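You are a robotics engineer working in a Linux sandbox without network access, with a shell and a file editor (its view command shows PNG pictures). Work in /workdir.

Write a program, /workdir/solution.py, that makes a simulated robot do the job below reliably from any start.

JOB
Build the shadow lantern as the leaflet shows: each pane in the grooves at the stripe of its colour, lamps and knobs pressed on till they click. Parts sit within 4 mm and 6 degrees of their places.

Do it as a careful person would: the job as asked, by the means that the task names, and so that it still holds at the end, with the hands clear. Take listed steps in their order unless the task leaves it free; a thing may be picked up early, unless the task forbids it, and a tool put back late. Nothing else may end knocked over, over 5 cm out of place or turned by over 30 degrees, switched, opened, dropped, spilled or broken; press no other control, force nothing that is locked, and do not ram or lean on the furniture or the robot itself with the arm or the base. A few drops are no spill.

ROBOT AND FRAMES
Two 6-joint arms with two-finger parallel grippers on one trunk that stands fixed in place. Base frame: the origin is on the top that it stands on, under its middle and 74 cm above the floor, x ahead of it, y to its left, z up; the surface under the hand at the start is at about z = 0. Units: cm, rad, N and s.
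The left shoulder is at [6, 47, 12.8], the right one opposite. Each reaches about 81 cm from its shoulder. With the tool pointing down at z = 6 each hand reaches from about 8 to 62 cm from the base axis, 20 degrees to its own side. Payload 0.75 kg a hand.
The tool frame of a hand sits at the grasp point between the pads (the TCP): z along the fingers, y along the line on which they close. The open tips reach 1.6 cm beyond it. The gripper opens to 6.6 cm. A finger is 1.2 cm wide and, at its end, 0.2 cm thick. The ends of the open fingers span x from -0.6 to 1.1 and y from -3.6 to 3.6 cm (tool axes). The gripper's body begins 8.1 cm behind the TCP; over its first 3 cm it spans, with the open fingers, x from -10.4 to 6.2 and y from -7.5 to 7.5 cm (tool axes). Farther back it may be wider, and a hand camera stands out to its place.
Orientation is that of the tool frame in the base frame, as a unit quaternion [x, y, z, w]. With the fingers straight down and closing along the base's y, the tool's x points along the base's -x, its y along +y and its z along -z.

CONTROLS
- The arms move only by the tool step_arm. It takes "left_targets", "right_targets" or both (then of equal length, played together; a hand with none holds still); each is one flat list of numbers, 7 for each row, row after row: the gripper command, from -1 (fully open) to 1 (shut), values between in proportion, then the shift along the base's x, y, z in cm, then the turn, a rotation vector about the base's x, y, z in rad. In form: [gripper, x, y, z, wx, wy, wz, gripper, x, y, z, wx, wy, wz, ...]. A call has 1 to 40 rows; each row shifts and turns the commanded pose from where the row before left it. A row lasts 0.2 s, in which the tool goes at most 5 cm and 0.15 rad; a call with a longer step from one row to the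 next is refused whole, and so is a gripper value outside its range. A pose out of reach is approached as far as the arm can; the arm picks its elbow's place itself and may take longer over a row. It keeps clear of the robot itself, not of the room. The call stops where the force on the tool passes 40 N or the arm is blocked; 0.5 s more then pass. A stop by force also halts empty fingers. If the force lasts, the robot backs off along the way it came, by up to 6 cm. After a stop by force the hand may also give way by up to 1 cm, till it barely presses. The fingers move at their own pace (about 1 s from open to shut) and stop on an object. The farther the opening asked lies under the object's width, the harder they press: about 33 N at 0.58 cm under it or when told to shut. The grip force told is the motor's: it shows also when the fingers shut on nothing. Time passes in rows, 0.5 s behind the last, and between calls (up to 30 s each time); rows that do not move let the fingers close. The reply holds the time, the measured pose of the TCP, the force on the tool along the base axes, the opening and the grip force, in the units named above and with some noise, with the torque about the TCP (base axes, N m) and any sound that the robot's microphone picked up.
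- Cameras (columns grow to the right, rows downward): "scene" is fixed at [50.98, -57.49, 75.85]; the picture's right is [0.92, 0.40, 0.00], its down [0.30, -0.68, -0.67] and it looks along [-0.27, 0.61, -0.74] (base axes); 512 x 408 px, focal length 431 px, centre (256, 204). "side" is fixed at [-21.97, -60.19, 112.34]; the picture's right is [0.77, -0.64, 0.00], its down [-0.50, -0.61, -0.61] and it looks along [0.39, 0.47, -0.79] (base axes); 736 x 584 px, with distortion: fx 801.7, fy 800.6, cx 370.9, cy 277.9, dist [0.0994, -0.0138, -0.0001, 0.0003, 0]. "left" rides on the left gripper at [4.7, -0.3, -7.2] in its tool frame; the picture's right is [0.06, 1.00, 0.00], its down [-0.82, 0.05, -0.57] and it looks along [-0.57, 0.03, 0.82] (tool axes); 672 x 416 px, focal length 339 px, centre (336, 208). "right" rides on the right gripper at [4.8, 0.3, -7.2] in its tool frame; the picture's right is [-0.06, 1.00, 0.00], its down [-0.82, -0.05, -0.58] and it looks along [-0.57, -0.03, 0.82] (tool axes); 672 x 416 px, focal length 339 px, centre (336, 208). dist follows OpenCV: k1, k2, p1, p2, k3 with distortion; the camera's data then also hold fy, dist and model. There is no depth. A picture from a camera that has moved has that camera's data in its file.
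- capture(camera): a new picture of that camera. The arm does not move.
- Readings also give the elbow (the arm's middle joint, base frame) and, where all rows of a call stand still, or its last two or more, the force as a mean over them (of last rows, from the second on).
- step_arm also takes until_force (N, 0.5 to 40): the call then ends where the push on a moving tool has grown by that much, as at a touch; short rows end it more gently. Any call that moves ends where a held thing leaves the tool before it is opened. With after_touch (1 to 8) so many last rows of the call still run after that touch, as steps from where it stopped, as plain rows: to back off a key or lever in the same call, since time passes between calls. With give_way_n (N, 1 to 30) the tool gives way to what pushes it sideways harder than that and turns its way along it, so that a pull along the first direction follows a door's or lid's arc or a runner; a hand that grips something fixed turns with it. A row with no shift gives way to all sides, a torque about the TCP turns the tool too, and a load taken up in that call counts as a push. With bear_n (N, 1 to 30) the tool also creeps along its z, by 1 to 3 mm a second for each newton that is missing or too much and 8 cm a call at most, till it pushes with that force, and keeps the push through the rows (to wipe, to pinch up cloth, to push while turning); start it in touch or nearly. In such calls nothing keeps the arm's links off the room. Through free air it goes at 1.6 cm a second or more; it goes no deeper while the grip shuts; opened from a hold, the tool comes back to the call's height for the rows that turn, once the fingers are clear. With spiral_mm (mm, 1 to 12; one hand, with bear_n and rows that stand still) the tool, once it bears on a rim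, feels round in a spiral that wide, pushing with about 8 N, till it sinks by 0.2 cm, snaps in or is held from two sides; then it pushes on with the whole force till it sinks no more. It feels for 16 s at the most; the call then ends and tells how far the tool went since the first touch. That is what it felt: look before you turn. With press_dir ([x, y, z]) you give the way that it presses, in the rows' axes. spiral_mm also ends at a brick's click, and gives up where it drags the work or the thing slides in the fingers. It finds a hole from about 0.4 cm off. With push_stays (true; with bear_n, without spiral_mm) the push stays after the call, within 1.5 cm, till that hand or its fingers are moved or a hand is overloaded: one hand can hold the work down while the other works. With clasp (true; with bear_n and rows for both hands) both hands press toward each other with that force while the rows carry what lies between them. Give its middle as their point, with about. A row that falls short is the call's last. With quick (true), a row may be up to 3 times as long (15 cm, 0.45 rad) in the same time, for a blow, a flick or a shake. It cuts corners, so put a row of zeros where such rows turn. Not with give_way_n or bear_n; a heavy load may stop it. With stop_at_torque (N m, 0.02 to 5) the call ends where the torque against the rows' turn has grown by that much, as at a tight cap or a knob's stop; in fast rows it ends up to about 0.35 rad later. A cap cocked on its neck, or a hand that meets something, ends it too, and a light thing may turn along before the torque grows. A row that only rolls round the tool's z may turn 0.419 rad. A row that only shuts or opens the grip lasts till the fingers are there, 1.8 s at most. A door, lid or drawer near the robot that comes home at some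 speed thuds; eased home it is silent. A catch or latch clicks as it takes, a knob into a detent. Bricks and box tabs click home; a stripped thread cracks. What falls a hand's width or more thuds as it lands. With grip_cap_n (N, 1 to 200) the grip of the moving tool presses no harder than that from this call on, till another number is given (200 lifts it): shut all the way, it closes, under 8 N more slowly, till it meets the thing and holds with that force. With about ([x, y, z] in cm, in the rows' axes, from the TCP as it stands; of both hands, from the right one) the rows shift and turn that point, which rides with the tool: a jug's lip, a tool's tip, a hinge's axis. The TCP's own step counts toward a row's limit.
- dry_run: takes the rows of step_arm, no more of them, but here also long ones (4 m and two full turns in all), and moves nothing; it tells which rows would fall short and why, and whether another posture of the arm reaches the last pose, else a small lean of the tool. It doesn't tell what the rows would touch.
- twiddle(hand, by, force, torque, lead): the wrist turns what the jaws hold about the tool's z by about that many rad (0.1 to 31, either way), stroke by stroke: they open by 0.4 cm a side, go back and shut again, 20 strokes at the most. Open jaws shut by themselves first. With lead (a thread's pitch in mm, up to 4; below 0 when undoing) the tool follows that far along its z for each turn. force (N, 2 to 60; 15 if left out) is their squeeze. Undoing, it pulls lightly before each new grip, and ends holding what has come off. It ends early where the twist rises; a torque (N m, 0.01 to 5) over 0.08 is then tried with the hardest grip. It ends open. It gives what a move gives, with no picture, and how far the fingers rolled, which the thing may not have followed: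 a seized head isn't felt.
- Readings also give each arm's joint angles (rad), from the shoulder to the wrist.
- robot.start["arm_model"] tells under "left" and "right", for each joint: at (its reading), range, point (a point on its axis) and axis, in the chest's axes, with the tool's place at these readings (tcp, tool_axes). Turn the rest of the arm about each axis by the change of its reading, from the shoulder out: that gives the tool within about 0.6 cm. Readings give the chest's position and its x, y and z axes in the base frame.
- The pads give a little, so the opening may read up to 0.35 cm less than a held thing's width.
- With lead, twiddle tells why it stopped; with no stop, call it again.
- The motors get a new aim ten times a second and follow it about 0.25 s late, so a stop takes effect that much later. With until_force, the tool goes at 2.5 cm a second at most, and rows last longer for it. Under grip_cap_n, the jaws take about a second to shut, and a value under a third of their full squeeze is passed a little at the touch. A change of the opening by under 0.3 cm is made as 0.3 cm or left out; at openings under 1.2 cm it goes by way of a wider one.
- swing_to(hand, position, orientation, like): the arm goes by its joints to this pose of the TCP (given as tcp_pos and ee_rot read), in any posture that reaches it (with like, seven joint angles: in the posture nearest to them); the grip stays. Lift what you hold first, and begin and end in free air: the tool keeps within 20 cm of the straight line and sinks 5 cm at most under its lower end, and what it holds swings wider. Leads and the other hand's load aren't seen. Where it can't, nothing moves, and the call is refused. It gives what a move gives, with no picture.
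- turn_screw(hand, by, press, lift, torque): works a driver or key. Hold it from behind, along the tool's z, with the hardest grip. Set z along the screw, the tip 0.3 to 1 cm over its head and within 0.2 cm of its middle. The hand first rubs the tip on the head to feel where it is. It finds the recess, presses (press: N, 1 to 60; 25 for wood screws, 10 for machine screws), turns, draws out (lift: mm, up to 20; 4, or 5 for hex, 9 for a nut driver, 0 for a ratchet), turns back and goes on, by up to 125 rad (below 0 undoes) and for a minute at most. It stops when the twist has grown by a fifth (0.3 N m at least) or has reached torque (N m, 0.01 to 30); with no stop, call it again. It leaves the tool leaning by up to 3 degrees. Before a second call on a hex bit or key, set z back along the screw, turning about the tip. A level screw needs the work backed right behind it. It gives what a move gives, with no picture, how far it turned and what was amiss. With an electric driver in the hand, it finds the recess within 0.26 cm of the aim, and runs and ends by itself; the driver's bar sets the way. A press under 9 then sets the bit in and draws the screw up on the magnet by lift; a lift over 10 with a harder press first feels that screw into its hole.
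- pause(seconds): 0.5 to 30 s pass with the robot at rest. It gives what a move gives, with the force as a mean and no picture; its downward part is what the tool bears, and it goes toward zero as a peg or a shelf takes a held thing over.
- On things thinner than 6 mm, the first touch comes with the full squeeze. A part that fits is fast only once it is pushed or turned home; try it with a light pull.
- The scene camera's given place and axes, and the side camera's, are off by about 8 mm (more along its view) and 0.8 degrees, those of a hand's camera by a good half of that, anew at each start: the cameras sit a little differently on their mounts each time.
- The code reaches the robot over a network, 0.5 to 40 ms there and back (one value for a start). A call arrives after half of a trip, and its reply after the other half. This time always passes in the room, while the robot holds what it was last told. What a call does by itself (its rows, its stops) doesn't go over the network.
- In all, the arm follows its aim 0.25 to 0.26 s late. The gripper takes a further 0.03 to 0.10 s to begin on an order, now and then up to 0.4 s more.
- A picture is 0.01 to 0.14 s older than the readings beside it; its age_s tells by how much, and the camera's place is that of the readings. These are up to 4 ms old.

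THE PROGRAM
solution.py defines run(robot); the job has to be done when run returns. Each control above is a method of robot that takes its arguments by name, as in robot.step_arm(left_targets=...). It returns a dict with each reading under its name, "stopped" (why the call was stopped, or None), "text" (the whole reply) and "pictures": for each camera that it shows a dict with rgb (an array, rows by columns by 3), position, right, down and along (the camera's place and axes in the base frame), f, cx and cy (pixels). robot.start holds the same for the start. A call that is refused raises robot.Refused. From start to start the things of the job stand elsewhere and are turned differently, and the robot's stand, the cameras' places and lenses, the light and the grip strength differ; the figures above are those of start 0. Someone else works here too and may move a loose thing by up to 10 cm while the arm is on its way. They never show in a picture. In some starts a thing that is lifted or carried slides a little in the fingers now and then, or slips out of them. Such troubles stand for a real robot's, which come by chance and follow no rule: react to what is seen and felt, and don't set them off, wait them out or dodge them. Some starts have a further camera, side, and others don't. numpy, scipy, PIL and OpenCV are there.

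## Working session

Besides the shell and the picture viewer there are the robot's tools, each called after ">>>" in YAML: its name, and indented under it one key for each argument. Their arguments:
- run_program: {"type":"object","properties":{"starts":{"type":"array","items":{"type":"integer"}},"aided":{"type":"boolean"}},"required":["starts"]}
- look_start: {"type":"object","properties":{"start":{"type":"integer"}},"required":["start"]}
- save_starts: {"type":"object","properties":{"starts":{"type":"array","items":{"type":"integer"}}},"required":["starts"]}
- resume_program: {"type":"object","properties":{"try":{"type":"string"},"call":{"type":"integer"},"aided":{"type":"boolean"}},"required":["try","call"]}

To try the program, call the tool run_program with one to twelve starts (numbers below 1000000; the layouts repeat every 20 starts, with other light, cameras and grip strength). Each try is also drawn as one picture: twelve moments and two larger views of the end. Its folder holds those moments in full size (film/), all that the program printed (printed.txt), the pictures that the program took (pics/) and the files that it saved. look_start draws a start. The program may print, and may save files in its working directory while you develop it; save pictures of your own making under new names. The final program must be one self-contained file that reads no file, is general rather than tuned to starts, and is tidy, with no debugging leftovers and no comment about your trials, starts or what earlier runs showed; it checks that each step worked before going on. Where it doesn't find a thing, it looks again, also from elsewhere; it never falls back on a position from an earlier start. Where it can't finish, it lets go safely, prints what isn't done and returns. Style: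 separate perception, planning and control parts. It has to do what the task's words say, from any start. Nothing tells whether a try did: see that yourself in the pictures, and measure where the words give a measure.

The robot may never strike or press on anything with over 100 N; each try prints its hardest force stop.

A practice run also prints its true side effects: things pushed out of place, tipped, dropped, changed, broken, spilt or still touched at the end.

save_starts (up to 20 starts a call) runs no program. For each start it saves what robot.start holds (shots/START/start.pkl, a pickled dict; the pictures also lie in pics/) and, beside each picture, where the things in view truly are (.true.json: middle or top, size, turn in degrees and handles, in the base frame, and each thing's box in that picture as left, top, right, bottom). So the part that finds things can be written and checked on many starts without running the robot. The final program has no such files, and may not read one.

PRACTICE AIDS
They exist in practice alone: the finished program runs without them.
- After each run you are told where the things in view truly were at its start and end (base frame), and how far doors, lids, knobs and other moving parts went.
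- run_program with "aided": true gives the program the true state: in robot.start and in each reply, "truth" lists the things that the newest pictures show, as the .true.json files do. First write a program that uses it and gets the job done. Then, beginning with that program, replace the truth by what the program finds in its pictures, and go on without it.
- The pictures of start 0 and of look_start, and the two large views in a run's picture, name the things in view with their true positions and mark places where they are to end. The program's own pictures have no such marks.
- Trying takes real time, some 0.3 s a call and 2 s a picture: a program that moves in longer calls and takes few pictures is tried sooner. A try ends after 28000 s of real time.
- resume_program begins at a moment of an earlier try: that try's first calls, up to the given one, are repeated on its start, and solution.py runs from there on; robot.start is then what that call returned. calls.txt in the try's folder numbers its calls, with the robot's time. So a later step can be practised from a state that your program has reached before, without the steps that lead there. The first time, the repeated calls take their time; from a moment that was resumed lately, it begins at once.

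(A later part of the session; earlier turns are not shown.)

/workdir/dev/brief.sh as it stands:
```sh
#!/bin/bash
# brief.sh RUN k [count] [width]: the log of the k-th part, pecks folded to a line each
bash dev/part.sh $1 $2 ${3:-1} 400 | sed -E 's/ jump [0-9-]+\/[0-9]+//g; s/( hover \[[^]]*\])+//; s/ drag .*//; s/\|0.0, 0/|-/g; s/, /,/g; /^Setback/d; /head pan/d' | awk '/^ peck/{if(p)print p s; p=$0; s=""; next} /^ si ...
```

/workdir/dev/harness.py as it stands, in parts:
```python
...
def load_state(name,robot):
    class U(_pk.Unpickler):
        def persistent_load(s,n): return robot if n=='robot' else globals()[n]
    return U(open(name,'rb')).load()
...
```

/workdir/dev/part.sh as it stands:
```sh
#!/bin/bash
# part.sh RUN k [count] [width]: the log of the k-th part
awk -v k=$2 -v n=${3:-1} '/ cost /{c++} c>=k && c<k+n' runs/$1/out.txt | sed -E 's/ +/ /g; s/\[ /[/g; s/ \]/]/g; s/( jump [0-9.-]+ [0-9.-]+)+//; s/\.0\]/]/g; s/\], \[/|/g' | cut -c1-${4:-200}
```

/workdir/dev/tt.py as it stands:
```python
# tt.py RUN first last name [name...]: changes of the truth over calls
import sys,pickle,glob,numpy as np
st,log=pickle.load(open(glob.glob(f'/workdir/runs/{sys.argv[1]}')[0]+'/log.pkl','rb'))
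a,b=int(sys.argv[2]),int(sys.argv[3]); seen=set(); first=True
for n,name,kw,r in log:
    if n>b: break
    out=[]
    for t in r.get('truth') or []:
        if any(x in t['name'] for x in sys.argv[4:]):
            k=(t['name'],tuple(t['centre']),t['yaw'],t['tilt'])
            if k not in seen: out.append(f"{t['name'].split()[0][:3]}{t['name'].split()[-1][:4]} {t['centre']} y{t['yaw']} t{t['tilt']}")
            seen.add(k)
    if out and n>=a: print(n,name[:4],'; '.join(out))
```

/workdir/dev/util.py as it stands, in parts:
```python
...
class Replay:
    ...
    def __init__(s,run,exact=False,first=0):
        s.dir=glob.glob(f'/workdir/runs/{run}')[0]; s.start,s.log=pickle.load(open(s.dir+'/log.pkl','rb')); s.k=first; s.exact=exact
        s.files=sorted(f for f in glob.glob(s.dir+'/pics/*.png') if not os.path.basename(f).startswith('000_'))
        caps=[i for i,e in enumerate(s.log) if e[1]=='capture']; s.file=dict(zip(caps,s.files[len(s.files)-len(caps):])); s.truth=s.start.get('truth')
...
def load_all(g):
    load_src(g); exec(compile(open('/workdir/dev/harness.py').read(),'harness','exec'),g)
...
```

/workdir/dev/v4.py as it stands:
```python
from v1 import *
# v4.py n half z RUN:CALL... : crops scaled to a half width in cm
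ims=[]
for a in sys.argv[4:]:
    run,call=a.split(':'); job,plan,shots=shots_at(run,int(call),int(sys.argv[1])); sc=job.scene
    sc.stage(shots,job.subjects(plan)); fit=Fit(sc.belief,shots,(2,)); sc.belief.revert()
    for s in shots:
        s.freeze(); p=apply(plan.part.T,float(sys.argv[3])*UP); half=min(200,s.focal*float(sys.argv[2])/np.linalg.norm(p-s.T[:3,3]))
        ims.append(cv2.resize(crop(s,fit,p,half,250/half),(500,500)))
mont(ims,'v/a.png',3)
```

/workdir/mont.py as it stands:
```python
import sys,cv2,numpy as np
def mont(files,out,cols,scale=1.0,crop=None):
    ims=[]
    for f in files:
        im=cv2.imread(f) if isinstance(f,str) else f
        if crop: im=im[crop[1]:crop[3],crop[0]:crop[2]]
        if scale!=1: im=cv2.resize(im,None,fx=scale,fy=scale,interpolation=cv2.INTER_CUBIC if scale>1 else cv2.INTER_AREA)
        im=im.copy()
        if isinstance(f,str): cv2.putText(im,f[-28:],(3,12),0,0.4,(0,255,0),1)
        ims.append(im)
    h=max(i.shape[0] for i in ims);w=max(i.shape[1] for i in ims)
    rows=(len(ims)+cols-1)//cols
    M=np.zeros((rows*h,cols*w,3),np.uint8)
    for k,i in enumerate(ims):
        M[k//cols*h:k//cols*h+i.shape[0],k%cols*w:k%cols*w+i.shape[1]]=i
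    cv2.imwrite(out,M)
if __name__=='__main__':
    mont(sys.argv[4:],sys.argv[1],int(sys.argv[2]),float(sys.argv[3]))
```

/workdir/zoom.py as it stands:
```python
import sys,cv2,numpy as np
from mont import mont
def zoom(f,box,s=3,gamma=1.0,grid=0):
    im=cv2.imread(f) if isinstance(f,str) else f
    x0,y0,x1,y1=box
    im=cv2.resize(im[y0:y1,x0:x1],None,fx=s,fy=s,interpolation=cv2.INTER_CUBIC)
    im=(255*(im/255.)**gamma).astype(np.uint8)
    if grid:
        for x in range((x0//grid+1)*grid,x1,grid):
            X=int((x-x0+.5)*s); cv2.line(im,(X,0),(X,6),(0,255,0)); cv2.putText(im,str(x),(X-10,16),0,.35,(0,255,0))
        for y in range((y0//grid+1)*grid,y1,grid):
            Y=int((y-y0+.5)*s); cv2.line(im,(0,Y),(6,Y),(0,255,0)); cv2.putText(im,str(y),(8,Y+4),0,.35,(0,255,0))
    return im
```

View /workdir/v/a.png

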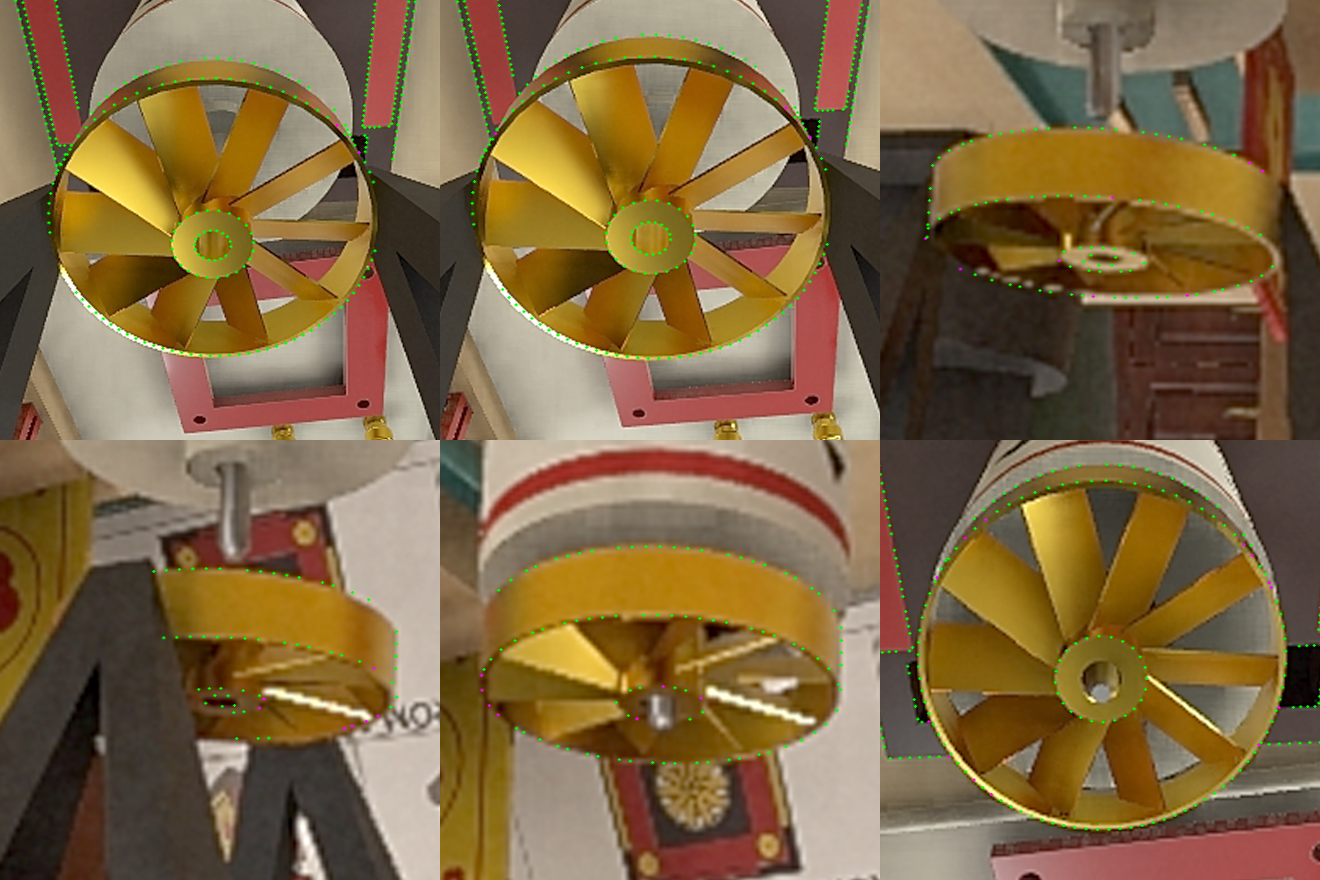

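```bash
cd /workdir; sed -i "s/return robot if n=='robot' else globals()\[n\]/return robot if n=='robot' else globals().get(n,Builder)/" dev/harness.py; dev/p dev/v4.py 6 3 0.5 033_start604:794
```

```text
(no output)
```

View /workdir/v/a.png

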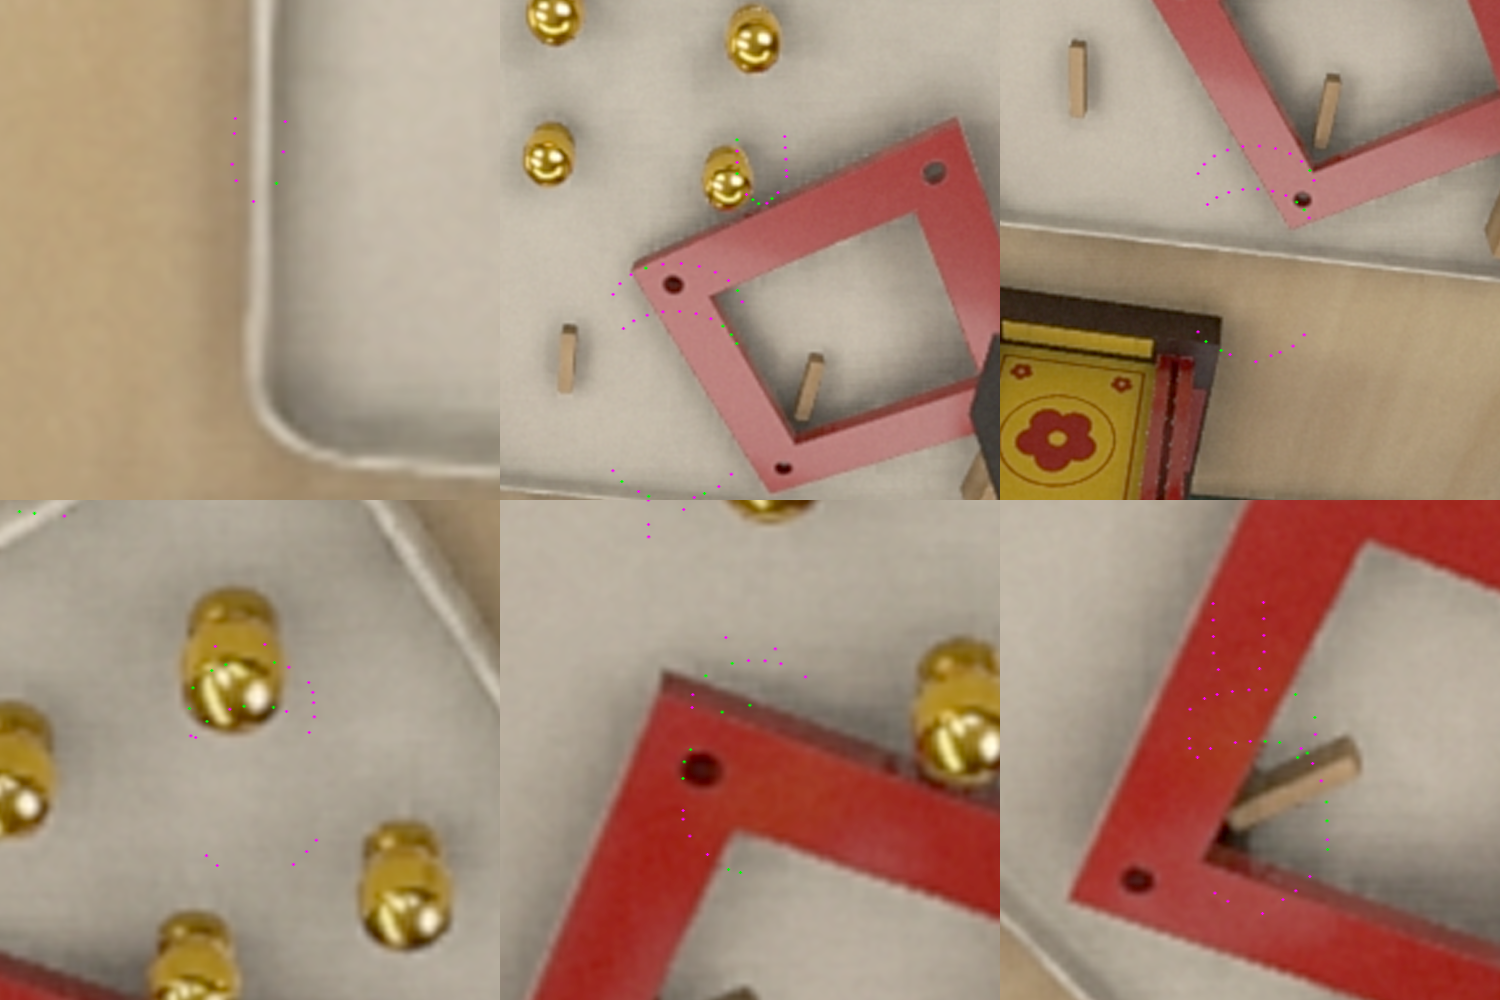

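```bash
cd /workdir; ls runs/033_start604/pics/*.png | wc -l; ls runs/033_start604/pics/*.png | sed -n '1,6p;$p'; dev/p - <<'EOF'
import pickle
st,log=pickle.load(open('runs/033_start604/log.pkl','rb')); caps=[(e[0],e[2]['camera']) for e in log if e[1]=='capture']; print(len(caps),caps[:4],caps[-3:])
EOF
ls runs/033_start604/pics/*.png | tail -4; df -h /workdir | tail -1
```

```text
252
runs/033_start604/pics/000_left.png
runs/033_start604/pics/000_right.png
runs/033_start604/pics/000_scene.png
runs/033_start604/pics/000_side.png
runs/033_start604/pics/006_right.png
runs/033_start604/pics/009_right.png
runs/033_start604/pics/988_right.png
248 [(5, 'right'), (7, 'right'), (9, 'right'), (11, 'right')] [(1005, 'left'), (1006, 'right'), (1008, 'left')]
runs/033_start604/pics/974_left.png
runs/033_start604/pics/975_right.png
runs/033_start604/pics/987_left.png
runs/033_start604/pics/988_right.png
/dev/vda        252G  5.1G   77G   7% /
```

```bash
cd /workdir; sed -i "s/if not os.path.basename(f).startswith('000_'))/if not os.path.basename(f).startswith('000_')); s.files.sort(key=lambda f:int(os.path.basename(f).split('_')[0]))/" dev/util.py; dev/p dev/v4.py 6 3 0.5 033_start604:794
```

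```text
(no output)
```

View /workdir/v/a.png

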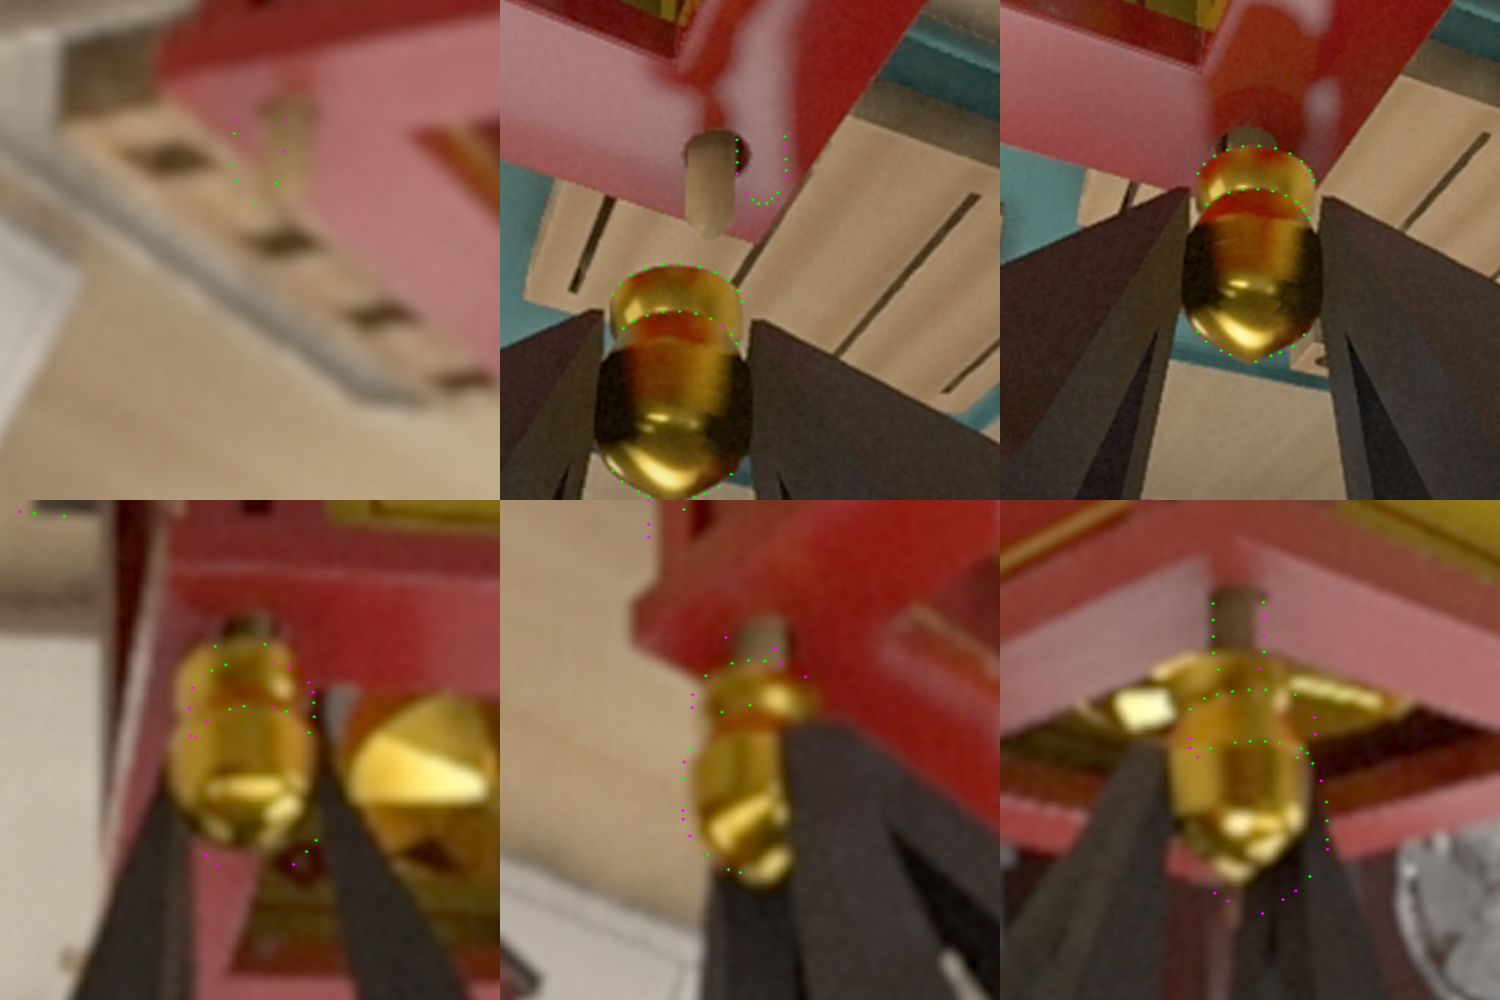

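```bash
cd /workdir; bash dev/brief.sh 033_start606 2 3 170 | head -60
```

```text
lamp right tilt 10 cost 0.7 [-1.76 0. 2.87]
 spot right lamp [[0.0,44]] [21.804 -21.731 1.777]
 jump! 9/9 spot right lamp [[0.93,32]] [22.202 -20.561 1.792]
 grasp error [0.012 -0.138 -0.006 0.003 0.004 -0.] gap 1.18 error [0.077 -0.018 -0.042 -0. 0.007 0.]
 spot left base [[0.91,299|0.89,18]] [30.617 -5.687 1.969]
 jump! 13/8 look right [[1.0,20|0.99,305]] doubt 0.078 grip [-0.652 -0.001 0.242 -0.002 -0.023 0.] off [2.6 10.5 22.5 28.1 -12. -8.]
 look right [[0.95,20|0.97,289]] doubt 0.057 grip [-0.665 -0.002 0.264 -0.002 -0.023 0.] off [-0.1 -1. 10.3 -3.3 -0.3 0.9]
 look left [[1.0,37|0.94,476]] doubt 0.040 grip [-0.722 -0.003 0.366 -0.002 -0.01 0.] off [0.7 -0.3 9.8 -10.3 10.5 2.5]
 == over call 91 clock 250.4 true [([29.3,-5.7,6.2|4.8,7.7],-77.0,2)] mine [28.941 -5.813 6.213] base [([30.9,-5.6,1.9],-178.0)] [30.617 -5.757 -0.015]
 peck 0 [0. 0.] sink 0.22 [-0.5 1.3 -0.8 4.9 -0.1 0.9] F 9.0
 peck 1 [-0. 0.] sink 1.25 [-0. 0.3 -9.6 2.6 2.5 -3.6] F 5.4
 push 10 [-0.1 0.3 -9.6 2.1 3. -3.8] F [-0.2 -1. 8.]
 push 15 [-0. 0.3 -9.8 1.4 3.9 -3.] F [0.3 0.9 13.]
 push 20 [-0. 0.1 -9.9 1. 3.5 -6.8] F [-1.9 -1.6 16.6]
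 push 25 [-0. -0. -10.1 0.6 3.7 -6.9] F [-0.8 -1.4 22.6]
 text ['heard: snap']
 push 30 [-0.1 -0.3 -11.1 -1. 4.4 -5.2] F [1.4 1.3 27.1]
 spot left right lamp [[0.96,805|0.94,57|0.97,78]] [28.855 -5.796 4.172]
 confirm [0.97 78.] [0.012 0.012 -0.055 -0. 0. 0.]
 == done call 111 clock 277.4 true [([29.2,-5.7,4.2|2.8,5.6],-78.0,0)] mine [28.855 -5.796 4.172] base [([30.9,-5.6,1.9],-178.0)] [30.614 -5.768 -0.023]
!! FAULT spindle block [2.8 -7.6 0.] call 111
spindle right tilt 5 cost 0.0 [0. 0. 0.68]
 spot right spindle [[0.32,22|0.23,68]] [44.431 -42.173 7.163]
 spot right spindle [[0.41,31|0.03,63]] [44.431 -42.173 7.163]
 spot right spindle [[0.29,31|0.07,63]] [44.431 -42.173 7.163]
!! the spindle is not where it was call 119
 spot right base [[0.99,552|1.0,29|1.0,28]] [30.597 -5.722 1.968]
 spot right spindle block [[0.38,33|0.01,85]] [44.409 -42.166 1.45]
 spot right spindle block [[0.26,31|0.26,73]] [44.409 -42.166 1.45]
 spindle block [41.9 -34.8] 0.72 0.96 521
 spot right spindle [[0.97,29|0.99,63]] [42.004 -34.812 6.996]
spindle right tilt 0 cost 0.0 [0. 0. 0.68]
 spot right spindle [[0.92,24|0.88,58]] [41.849 -34.805 6.998]
 grasp error [-0.132 -0.015 -0.219 -0. -0.005 0.004] gap 1.05 error [-0.169 -0.008 -0.217 -0. -0.007 0.003]
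 spot left base [[0.9,294|0.87,18|0.99,18]] [30.618 -5.791 1.955]
 look right [[0.94,90|1.0,270]] doubt 0.055 grip [0.195 -0.004 0.286 0.001 0.011 -0.] off [0.1 -1.9 50.8 -4.8 -7.1 2.6]
 look right [[0.97,90|1.0,247]] doubt 0.032 grip [0.19 -0.004 0.293 0.001 0.011 -0.] off [-0.3 -0.2 9. -6.9 2.1 -1.9]
 look left [[0.94,72|0.89,442]] doubt 0.045 grip [0.179 -0.005 0.311 0.001 0.011 -0.] off [0.4 -0.3 8.9 -7. 2.8 -0.1]
 look left [[1.0,60|0.99,458]] doubt 0.043 grip [0.17 -0.005 0.326 0. 0.012 -0.] off [0.4 0.7 8.9 -6.8 1.6 -0.2]
 look left [[0.93,83|0.96,412]] doubt 0.029 grip [0.171 -0.005 0.324 0. 0.011 -0.] off [0.2 0.9 8.9 -7.5 0.6 0.2]
 == over call 166 clock 389.7 true [([30.9,-5.4,9.7|3.2,16.1],-47.0,0)] mine [30.582 -5.62 9.659] base [([30.9,-5.6,1.9],-178.0)] [30.566 -5.761 -0.057]
 peck 0 [0. 0.] sink 1.17 [0.3 0.4 -7.6 4.5 -0.7 1.4] F 0.7
 look left right [[0.89,153|0.98,639]] doubt 0.051 grip [0.182 -0.003 0.295 0.002 0.014 -0.] off [-0.2 0.3 -5.3 0.2 -0.8 -0.9]
 look left right [[0.91,173|0.98,657]] doubt 0.029 grip [0.183 -0.004 0.301 0.001 0.037 0.] off [-1.1 -1.5 8.2 -22.8 12.6 -1.3]
 peck 1 [-0. 0.] sink 0.71 [0.5 0.7 -2.9 4.9 -3.4 -0.3] F 0.5
 look left right [[0.93,177|0.98,663]] doubt 0.028 grip [0.194 -0.004 0.294 0.003 0.055 0.] off [0.1 1. 11.1 -12.8 2.4 -1.9]
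 peck 2 [0.1 -0.6] sink 0.94 [0.3 -0. -5.7 7.8 -2.2 -2.5] F -1.8
 look left right [[0.92,157|0.98,637]] doubt 0.051 grip [0.193 -0.003 0.296 0.003 0.064 0.] off [0. 0.5 -5. 1.7 0.4 -3.8]
 look left right [[0.9,183|0.98,661]] doubt 0.028 grip [0.196 -0.004 0.298 0.003 0.084 0.] off [-1. -0.7 11.6 -14.4 7.8 -3.9]
 peck 3 [0.5 0.7] sink 0.22 [0.6 2. 0.8 7.5 -0.5 -2.2] F 5.0
 look left right [[0.93,182|0.97,670]] doubt 0.028 grip [0.199 -0.005 0.289 0.002 0.096 0.] off [-0.1 0.8 10.6 -6.5 0.4 -2.9]
 peck 4 [-1. -0.2] sink 0.82 [0.2 0.8 -3.2 9.9 -4.3 -3.] F -1.8
 peck 5 [1. -0.6] sink 0.37 [2.1 1.1 2.7 8.8 -6.2 1.9] F -1.9
 look left right [[0.94,186|0.98,669]] doubt 0.029 grip [0.186 -0.006 0.315 0.006 0.111 -0.] off [0.6 -0. 9.9 -10.8 1.5 0.5]
 peck 6 [-0.3 1.3] sink 0.22 [0.2 1.7 0.4 4.4 -1.7 -1.2] F 5.4
 peck 7 [-0.7 -1.3] sink 0.96 [0.8 0.1 -6. 9.5 -4.8 -2.9] F -2.1
 look left right [[0.93,163|0.97,641]] doubt 0.050 grip [0.206 -0.006 0.291 0.004 0.122 0.] off [-0.7 -0.6 -5.5 -0.1 3.5 -4.8]
 look left right [[0.9,188|0.98,665]] doubt 0.027 grip [0.217 -0.006 0.264 0.002 0.14 0.] off [-1. -0.6 9.7 -12.6 8.2 -2.9]
 peck 8 [1.5 0.5] sink 0.22 [1.6 2. 0.9 6.7 -3.5 -0.9] F 6.4
 peck 9 [-1.6 0.6] sink 0.22 [-0.9 2.2 1.1 8.6 -3.5 -1.3] F 6.3
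```

```bash
cd /workdir; bash dev/brief.sh 033_start606 7 1 170 | grep -v "^ peck" | head -24; echo; bash dev/brief.sh 033_start606 13 2 190 | tail -n +12| head -44; dev/p dev/tt.py 033_start606 733 770 pane | cut -c1-170 | head -20
```

```text
post left tilt 35 cost 1.2 [4.91 -4.91 0.69]
 spot left post [[0.0,0|1.0,10|0.95,111|0.96,116|0.98,102]] [44.021 25.154 8.167]
 grasp error [0.092 -0.113 0.012 0.004 -0. 0.002] gap 1.7 error [0.092 -0.121 0.011 0.004 -0. 0.002]
 spot right base [[0.96,254|0.95,87|0.87,61|-|0.86,4|1.0,4]] [30.505 -5.491 1.901]
 look left [[0.84,116|-]] doubt 0.630 grip [-0.142 0.004 0.08 -0.007 0.022 0.007] off [5.6 3.8 19.8 25.7 -10.2 1.5]
 look left [[0.86,114|-]] doubt 0.637 grip [-0.158 0.007 0.103 -0.007 0.024 0.007] off [-0.9 1. -0.5 15.2 7.5 -1.7]
 look right [[0.98,174|0.89,338]] doubt 0.116 grip [-0.131 0.002 0.061 -0.006 0.012 0.01] off [-2.6 -0.4 3.2 -4.7 1.5 -17.6]
 no way right [1.405 0.11 2.264 -1.154 0.795 2.032] [0.451 0.593 1.086 0.512 1.658 -2.001]
 look right [[0.94,219|0.92,229]] doubt 0.042 grip [-0.128 0.001 0.058 -0.005 0.011 0.01] off [0.9 -0.7 5.6 -9.5 -2.8 -17.8]
 look right [[0.96,182|0.87,261]] doubt 0.037 grip [-0.128 0. 0.057 -0.005 0.011 0.011] off [0.8 -1. 7. -10.4 -5.2 -22.7]
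 == over call 394 clock 720.0 true [([36.1,-10.3,10.5|3.1,18],-178.0,1)] mine [35.641 -10.31 10.452] base [([30.9,-5.6,1.9],-178.0)] [30.517 -5.529 -0.065]
 look left right [[0.89,296|0.87,277]] doubt 0.059 grip [-0.131 0.003 0.052 0.001 0.021 0.008] off [-0.5 0. 14.7 3.3 7.2 1.7]
 look left right [[0.92,295|0.89,244]] doubt 0.057 grip [-0.131 0.004 0.042 0.005 0.035 0.006] off [-4.6 2.6 4.5 23.7 11.3 -4.]
 look left right [[0.84,285|0.87,234]] doubt 0.090 grip [-0.147 0.005 0.066 0.006 0.034 0.006] off [-2.4 -1.2 -5.5 -5. 3.3 -3.8]
 look left right [[0.86,296|0.88,262]] doubt 0.067 grip [-0.144 0.005 0.065 0.007 0.017 0.007] off [0.4 0.3 10. -15.6 -1.8 -4.9]
 look left right [[0.82,294|0.88,263]] doubt 0.065 grip [-0.142 0.004 0.054 0.009 0.028 0.007] off [-0.4 0.9 11.1 6.9 3. -4.8]
 look left right [[0.84,295|0.86,249]] doubt 0.061 grip [-0.14 0.005 0.048 0.011 0.04 0.008] off [-1.1 1.5 6.6 14.2 3.3 -2.4]
 look left right [[0.81,295|0.86,261]] doubt 0.061 grip [-0.151 0.004 0.047 0.014 0.061 0.009] off [-0.7 3.3 10.6 21.9 3.5 -0.8]
 look left right [[0.82,292|0.86,263]] doubt 0.060 grip [-0.15 0.004 0.033 0.014 0.077 0.009] off [0.8 3. 10.5 16.4 -1.3 -2.8]
 look left right [[0.83,291|0.86,262]] doubt 0.059 grip [-0.152 0.004 0.028 0.017 0.094 0.008] off [0.5 3.3 10.6 17.3 0.9 -2.8]
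!! the post does not find its seat call 487
 spot right base [[0.99,445|0.96,151|0.89,122|-|-|1.0,8]] [30.573 -5.547 1.939]
 look left [[0.91,108]] doubt 0.533 grip [-0.183 0.005 0.05 0.015 0.126 0.007] off [-165.6 307. 111.8 228.4 64.8 387.2]
 spot right base [[0.93,256|0.96,86|0.92,60|-|0.93,4|1.0,4]] [30.587 -5.499 1.94]

 look left [[0.0,0|0.96,23|0.97,147|0.84,90]] doubt 0.983 grip [-0.238 0.032 -0.055 -0.014 -0.026 0.008] off [-0.1 -2.1 29.2 -11.2 3.3 -1.5]
 == over call 751 clock 1374.7 true [([26.1,-4.3,21.3|15.8,26.7],-88.0,2)] mine [25.458 -5.739 21.578] base [([30.9,-5.6,1.9],-178.0)] [30.355 -5.396 -0.104]

 peck 0 [0. 0.] sink 0.54 [0.8 0.8 -2.6 4.7 -2.9 -1.5] F 4.7
 peck 1 [-0. 0.] sink 0.52 [0.9 1.2 -2.9 7.2 -1.4 -1.3] F 5.6
 regain [0.4 357.] [0. 0. 0. 0. -0.2 0.]
 look left right [[0.0,0|1.0,86|0.99,138|0.72,102]] doubt 1.059 grip [-0.238 0.032 -0.055 -0.014 -0.026 0.008] off [-0.9 -0.2 9.2 -3.1 4.1 -19.6]
!! the yellow pane is no longer seen in the fingers call 765
 spot left base [[1.0,154|0.96,151|0.93,39|0.94,113|0.95,163|0.75,74|0.91,22|0.81,124|-|-|0.61,80|1.0,6]] [30.317 -5.335 1.884]
 regain [0.5 141.] [0. 0. 0. 0. -0.2 -0.]
 look right [[0.0,0]] doubt 1.343 grip [-0.238 0.032 -0.055 -0.014 -0.026 0.008] off [-54.9 -177.5 30.9 352.2 -78. -573.2]
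 spot left base [[0.96,117|0.93,81|0.66,19|0.7,127|0.79,115|0.62,153|0.75,4|0.95,61|-|-|0.73,34|1.0,4]] [30.321 -5.342 1.881]
 look right [[0.65,73|1.0,52|-|1.0,26]] doubt 0.647 grip [-0.67 0.039 -0.597 -0.013 -0.107 0.005] off [1.7 13.6 39. 78.5 23.9 6.1]
 look right [[0.69,73|1.0,72|-|1.0,10]] doubt 0.426 grip [-0.753 0.053 -0.952 -0.01 -0.032 0.009] off [-0.4 -5.7 30.6 -77.6 -1.1 -4.6]
 regain [0.34 257.] [0. 0. 0. -0. -0.2 -0.]
 look left [[0.0,0|0.78,40|0.98,171|0.81,117]] doubt 0.426 grip [-0.753 0.053 -0.952 -0.01 -0.032 0.009] off [0.9 -7.1 30.9 -78.7 -1.6 -2.6]
 jump! 36/22 regain [0.36 261.] [0. 0. 0. 0. 0. 0.]
 look left [[0.0,0|0.8,35|0.99,153|0.79,102]] doubt 0.791 grip [-0.753 0.053 -0.952 -0.01 -0.032 0.009] off [0.9 -6.9 31.1 -78.6 -2. -1.4]
 regain [0.36 256.] [0. 0. 0. -0. -0.2 -0.]
 look left [[0.0,0|0.91,35|0.95,153|0.8,102]] doubt 0.791 grip [-0.753 0.053 -0.952 -0.01 -0.032 0.009] off [0.9 -6.8 31.1 -79. -1.8 -1.]
 == over call 784 clock 1437.5 true [([25.7,-4.3,20.9|15.4,26.4],-87.0,2)] mine [25.213 -5.804 21.726] base [([30.9,-5.6,1.9],-178.0)] [30.215 -5.369 -0.11]

 peck 0 [0. 0.] sink 0.22 [1.2 1.9 2.7 17.1 -6.8 1.5] F 3.5
 peck 1 [-0. 0.] sink 0.22 [-0.7 1.6 2. 13.1 -1.7 -0.7] F 1.4
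 regain [0.41 317.] [0. 0. 0. -0. -0.2 -0.]
 look left right [[0.0,0|0.92,97|0.98,146|0.67,112]] doubt 0.880 grip [-0.753 0.053 -0.952 -0.01 -0.032 0.009] off [-1.2 1.8 12. 0.9 -0.8 8.5]
!! the yellow pane is no longer seen in the fingers call 795
 spot left base [[1.0,154|0.82,147|0.93,39|0.95,118|0.92,163|0.88,61|0.91,22|0.83,121|-|-|0.6,81|0.67,6]] [30.24 -5.455 1.878]
 regain [0.45 116.] [0. 0. 0. -0. -0.4 -0.]
 look right [[0.0,0]] doubt 1.210 grip [-0.753 0.053 -0.952 -0.01 -0.032 0.009] off [-54.5 -178.1 40.6 352.4 -82.5 -554.8]
 spot left base [[0.97,118|0.99,80|0.63,19|0.67,127|0.81,115|0.77,171|-|0.91,59|-|-|0.74,34|1.0,4]] [30.289 -5.477 1.879]
 look right [[0.61,71|1.0,62|-|0.62,16]] doubt 0.720 grip [-0.591 0.045 -0.801 -0.013 -0.046 0.012] off [-1.2 1.8 30.2 7.9 6.9 -4.3]
 regain [0.63 75.] [0. 0. 0. 0. 0. 0.]
 look right [[0.0,0|1.0,63|-|0.67,15]] doubt 0.715 grip [-0.591 0.045 -0.801 -0.013 -0.046 0.012] off [-1.2 1.9 30. 2.9 -5. 1.8]
 regain [0.37 274.] [0. 0. 0. 0. 0. 0.]
 look left [[0.0,0|-|0.98,78|0.95,71]] doubt 0.716 grip [-0.591 0.045 -0.801 -0.013 -0.046 0.012] off [-0.4 1.2 29.4 3.3 -2.3 4.1]
 regain [0.36 271.] [0. 0. 0. -0. -0.2 -0.]
 look left [[0.0,0|-|0.98,79|0.96,71]] doubt 0.715 grip [-0.591 0.045 -0.801 -0.013 -0.046 0.012] off [-0.4 1.3 29.4 3.3 -2. 4.3]
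 regain [0.4 272.] [0. 0. 0. 0. 0. 0.]
 look left [[0.0,0|-|0.97,79|0.94,71]] doubt 0.715 grip [-0.591 0.045 -0.801 -0.013 -0.046 0.012] off [-0.4 1.3 29.4 3.3 -1.8 4.5]
!! the yellow pane is not seen over its seat call 813
 spot left base [[1.0,155|0.86,149|0.93,39|0.93,113|0.94,164|0.91,58|0.91,22|0.9,122|-|-|0.64,80|1.0,7]] [30.355 -5.441 1.874]
 regain [0.48 126.] [0. 0. 0. -0. -0.2 -0.]
 look right [[0.0,0]] doubt 1.086 grip [-0.591 0.045 -0.801 -0.013 -0.046 0.012] off [-54.6 -175.1 39.6 363.4 -83.9 -549.8]
741 step redpane [40.6, -23.2, 9.7] y-90.0 t1; yelpane [45.5, -23.2, 6.1] y-89.0 t0
743 step redpane [26.0, -3.4, 22.5] y-89.0 t1
745 step redpane [26.1, -4.3, 21.3] y-88.0 t2
752 step redpane [26.0, -4.3, 20.9] y-88.0 t2
753 step redpane [30.8, -0.3, 7.8] y-179.0 t4; yelpane [35.8, -5.5, 7.8] y-89.0 t0; redpane [26.1, -3.9, 20.5] y-88.0 t6
754 step redpane [30.7, -0.7, 7.8] y-178.0 t0; yelpane [35.8, -5.5, 7.8] y-88.0 t0; redpane [26.1, -3.8, 18.6] y-88.0 t5
755 step redpane [25.9, -3.7, 18.7] y-88.0 t5
756 step redpane [26.0, -3.6, 18.9] y-88.0 t6
757 step redpane [26.0, -3.6, 18.6] y-88.0 t6
758 step redpane [26.1, -3.6, 18.6] y-88.0 t6
759 step redpane [26.0, -3.6, 18.8] y-88.0 t5
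760 step redpane [26.0, -3.7, 19.0] y-88.0 t6
761 step redpane [26.0, -3.7, 18.6] y-88.0 t6
762 step redpane [30.7, -0.6, 7.8] y-178.0 t0
763 step redpane [26.0, -3.8, 19.7] y-88.0 t6
766 step redpane [25.9, -3.8, 19.8] y-88.0 t6
767 step redpane [25.9, -3.8, 21.8] y-88.0 t6
768 step redpane [25.9, -3.7, 21.9] y-88.0 t6
769 step redpane [20.6, -23.5, 22.3] y-120.0 t26
```

```bash
cd /workdir; bash dev/part.sh 033_start606 4 1 150 | sed -n '/== over/,$p' | sed -E 's/( hover \[[^]]*\])+( hover \[[^]]*\])/\2/' | grep -v "look" | awk 'NR<=22'; echo ...;  bash dev/part.sh 033_start606 4 1 150 | tail -12 | cut -c1-150; dev/p - <<'EOF'
from util import *; load_all(globals())
st,log=pickle.load(open('runs/033_start606/log.pkl','rb'))
for n,name,kw,r in log[165:184]:
    if name=='step_arm':
        t=[t for t in r['truth'] if 'spindle' in t['name']][0]; print(n,len(kw['right_targets'])//7,t['centre'],t['foot_top_z'],t['tilt'],r['right_tcp_pos'],r['right_ft_force'],r['right_ft_torque'])
EOF
```

```text
 == over call 166 clock 389.7 true [([30.9, -5.4, 9.7|3.2, 16.1], -47.0, 0)] mine [30.582 -5.62 9.659] base [([30.9, -5.6, 1.9], -178.0)] [30.566 -5.7
 peck 0 [0. 0.] hover [-0.6 0.1 -1.4]
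 sink 0.22 [-0.4 -0.5 -1. -2.4 2.2 0.6] F 0.0
 sink 0.40 [-0.5 -0.6 -2.9 -1.4 1.8 0.3] F -0.3
 sink 0.59 [-0.3 -0.5 -4.7 -0.1 0.7 0.4] F -0.1
 sink 0.77 [0.1 0.2 -5.6 2.3 -0.5 0.4] F 0.7
 sink 0.92 [0.1 0.3 -7.3 3.7 -0.3 0.] F 0.2
 sink 1.17 [0.3 0.4 -7.6 4.5 -0.7 1.4] F 0.7
 sink 0.84 [0.9 -0. -6.6 2.4 -2.5 0.] F 1.2
 sink 1.05 [0.9 -0.1 -6.8 1.9 -2.3 0.] F 2.8
 peck 1 [-0. 0.] hover [-0.4 -0.1 -0.4]
 sink 0.22 [0.2 -0.2 -1.1 3.2 0.1 1.4] F 0.9
 sink 0.41 [0.1 -0.1 -2.5 3.6 -0.4 1.8] F -1.1
 sink 0.56 [0.4 -0.2 -2.4 2.3 -3.3 0.2] F -2.2
 sink 0.71 [0.5 0.7 -2.9 4.9 -3.4 -0.3] F 0.5
 peck 2 [0.1 -0.6] hover [-0. 0.1 -1.4]
 sink 0.22 [-0.1 -0.7 -1.1 -0.1 -3.5 1.4] F 0.2
 sink 0.41 [0. -1. -3.3 1.5 -4. -1.6] F 0.6
 sink 0.63 [1.1 1.2 -3.3 9. -6.2 -2.4] F 0.6
 sink 0.78 [-0.9 -1.4 -5.9 3. 1.1 -2.2] F -1.3
 sink 0.94 [0.3 -0. -5.7 7.8 -2.2 -2.5] F -1.8
 sink 0.81 [0.1 0.1 -7.3 4. 2. -3.7] F 0.2
...
 sink 0.37 [1. 0.2 -0.3 5.7 0.5 1.4] F 1.1
 sink 0.52 [0.8 -0.2 -2.5 2. 2.9 -0.] F -0.5
 sink 0.67 [0.7 0.2 -3.7 2.8 2.9 -0.2] F 0.8
 sink 0.82 [0.9 0.2 -5.1 4.2 1.9 -0.3] F 1.1
 sink 0.97 [1. 0. -6.5 4.1 2.2 -0.] F 2.0
 sink 1.12 [0.7 -0.5 -8.8 1.7 3.4 0.5] F 0.5
 sink 1.41 [1.4 0. -11.1 3.4 1.9 0.5] F 1.5
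 sink 1.78 [1.4 -0. -15.3 2.9 2. 1.8] F 0.5
 sink 1.97 [1.4 0.2 -17.1 2.5 2.7 3.] F 6.3
 spot left right spindle [[0.98, 709|0.9, 59|1.0, 46|0.95, 185]] [30.641 -5.661 7.044]
 confirm [0.95 185.] [0.017 0.028 0.011 0.002 0.003 0.]
 == done call 296 clock 544.6 true [([30.9, -5.6, 7.1|0.6, 13.5], -43.0, 0)] mine [30.641 -5.661 7.044] base [([30.9, -5.6, 1.9], -178.0)] [30.639 -5.
167 4 [30.9, -5.6, 8.8] [2.3, 15.3] 0 [30.78, -4.9, 12.84] [1.1, 2.5, 1.2] [-0.09, 0.04, -0.01]
168 8 [30.8, -5.6, 8.8] [2.3, 15.2] 0 [30.69, -4.86, 12.8] [1.4, 1.7, 0.1] [-0.07, 0.04, 0.0]
169 8 [30.9, -5.7, 8.5] [2.1, 15.0] 0 [30.78, -4.98, 12.58] [1.8, 5.2, 0.3] [-0.13, 0.02, 0.0]
170 9 [30.8, -5.5, 9.0] [2.5, 15.4] 1 [30.7, -4.85, 13.04] [2.5, 2.6, 1.1] [-0.05, 0.06, 0.01]
171 4 [30.9, -5.6, 8.7] [2.2, 15.1] 1 [30.74, -4.94, 12.74] [2.6, 3.1, 1.1] [-0.12, 0.05, -0.02]
172 3 [30.9, -5.6, 8.5] [2.0, 14.9] 1 [30.73, -4.96, 12.55] [3.2, 2.8, 0.8] [-0.13, 0.04, 0.0]
173 3 [30.9, -5.6, 8.3] [1.9, 14.8] 0 [30.75, -4.95, 12.37] [0.7, 2.0, 1.0] [-0.14, 0.09, 0.02]
174 3 [30.9, -5.6, 8.2] [1.8, 14.7] 0 [30.77, -4.92, 12.28] [0.7, 1.7, 1.8] [-0.17, 0.09, 0.01]
175 4 [30.9, -5.6, 8.1] [1.6, 14.5] 0 [30.77, -4.93, 12.11] [2.2, 2.5, 1.3] [-0.14, 0.0, -0.02]
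176 4 [30.9, -5.6, 8.0] [1.6, 14.5] 0 [30.79, -4.91, 12.09] [0.7, 1.0, 1.8] [-0.18, 0.08, -0.01]
177 5 [30.9, -5.6, 8.2] [1.8, 14.7] 0 [30.79, -4.94, 12.29] [-2.3, -2.6, -1.6] [0.1, -0.06, -0.01]
180 3 [30.9, -5.6, 8.1] [1.7, 14.6] 0 [30.85, -4.9, 12.15] [0.2, 0.3, -0.4] [0.09, -0.02, -0.03]
181 4 [30.9, -5.6, 8.1] [1.6, 14.5] 0 [30.85, -4.91, 12.13] [0.4, 1.6, 1.2] [-0.07, 0.08, -0.02]
182 9 [30.9, -5.6, 9.6] [3.1, 16.0] 1 [30.81, -4.87, 13.63] [1.8, 0.8, -1.0] [0.05, -0.09, 0.02]
```

```bash
cd /workdir; dev/p - <<'EOF'
from util import *
# real events in all logged tries: things that jump while no hand is near, and slips
import collections
n=0
for d in sorted(glob.glob('runs/0[2-3]*')):
    try: st,log=pickle.load(open(d+'/log.pkl','rb'))
    except Exception: continue
    if len(log)<100 or not st.get('truth'): continue
    n+=1; last={}; ev=[]
    for k,name,kw,r in log:
        if 'left the tool' in (r.get('stopped') or ''): ev.append(('left',k))
        tr=r.get('truth') or []; c=collections.Counter(t['name'] for t in tr)
        for t in tr:
            if any(w in t['name'] for w in('post','pane','lamp')): 
                continue
            p=np.array(t['centre']); q=last.get(t['name']); last[t['name']]=p
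            if q is not None and 'right_tcp_pos' in r and np.linalg.norm(p-q)>1.2 and abs(p[2]-q[2])<.15 and p[2]<8 and min(np.linalg.norm(p-r[h+'_tcp_pos']) for h in('left','right'))>4: ev.append((t['name'],k,(p-q).round(1).tolist()))
    if ev: print(d,ev[:5])
print(n)
EOF
```

```text
runs/027_start300 [('left', 572)]
runs/027_start303 [('left', 296)]
runs/029_start321 [('left', 513)]
runs/030_start410 [('lantern base', 473, [-0.4, -1.2, 0.0]), ('bamboo spindle', 473, [-0.4, -1.2, 0.0])]
runs/030_start413 [('lantern base', 438, [-0.9, -1.0, 0.0]), ('bamboo spindle', 438, [-1.0, -1.0, 0.0])]
runs/030_start414 [('lantern base', 499, [-0.2, -1.3, 0.0]), ('bamboo spindle', 499, [-0.3, -1.4, 0.0])]
runs/033_start604 [('left', 700)]
runs/033_start612 [('left', 862)]
47
```

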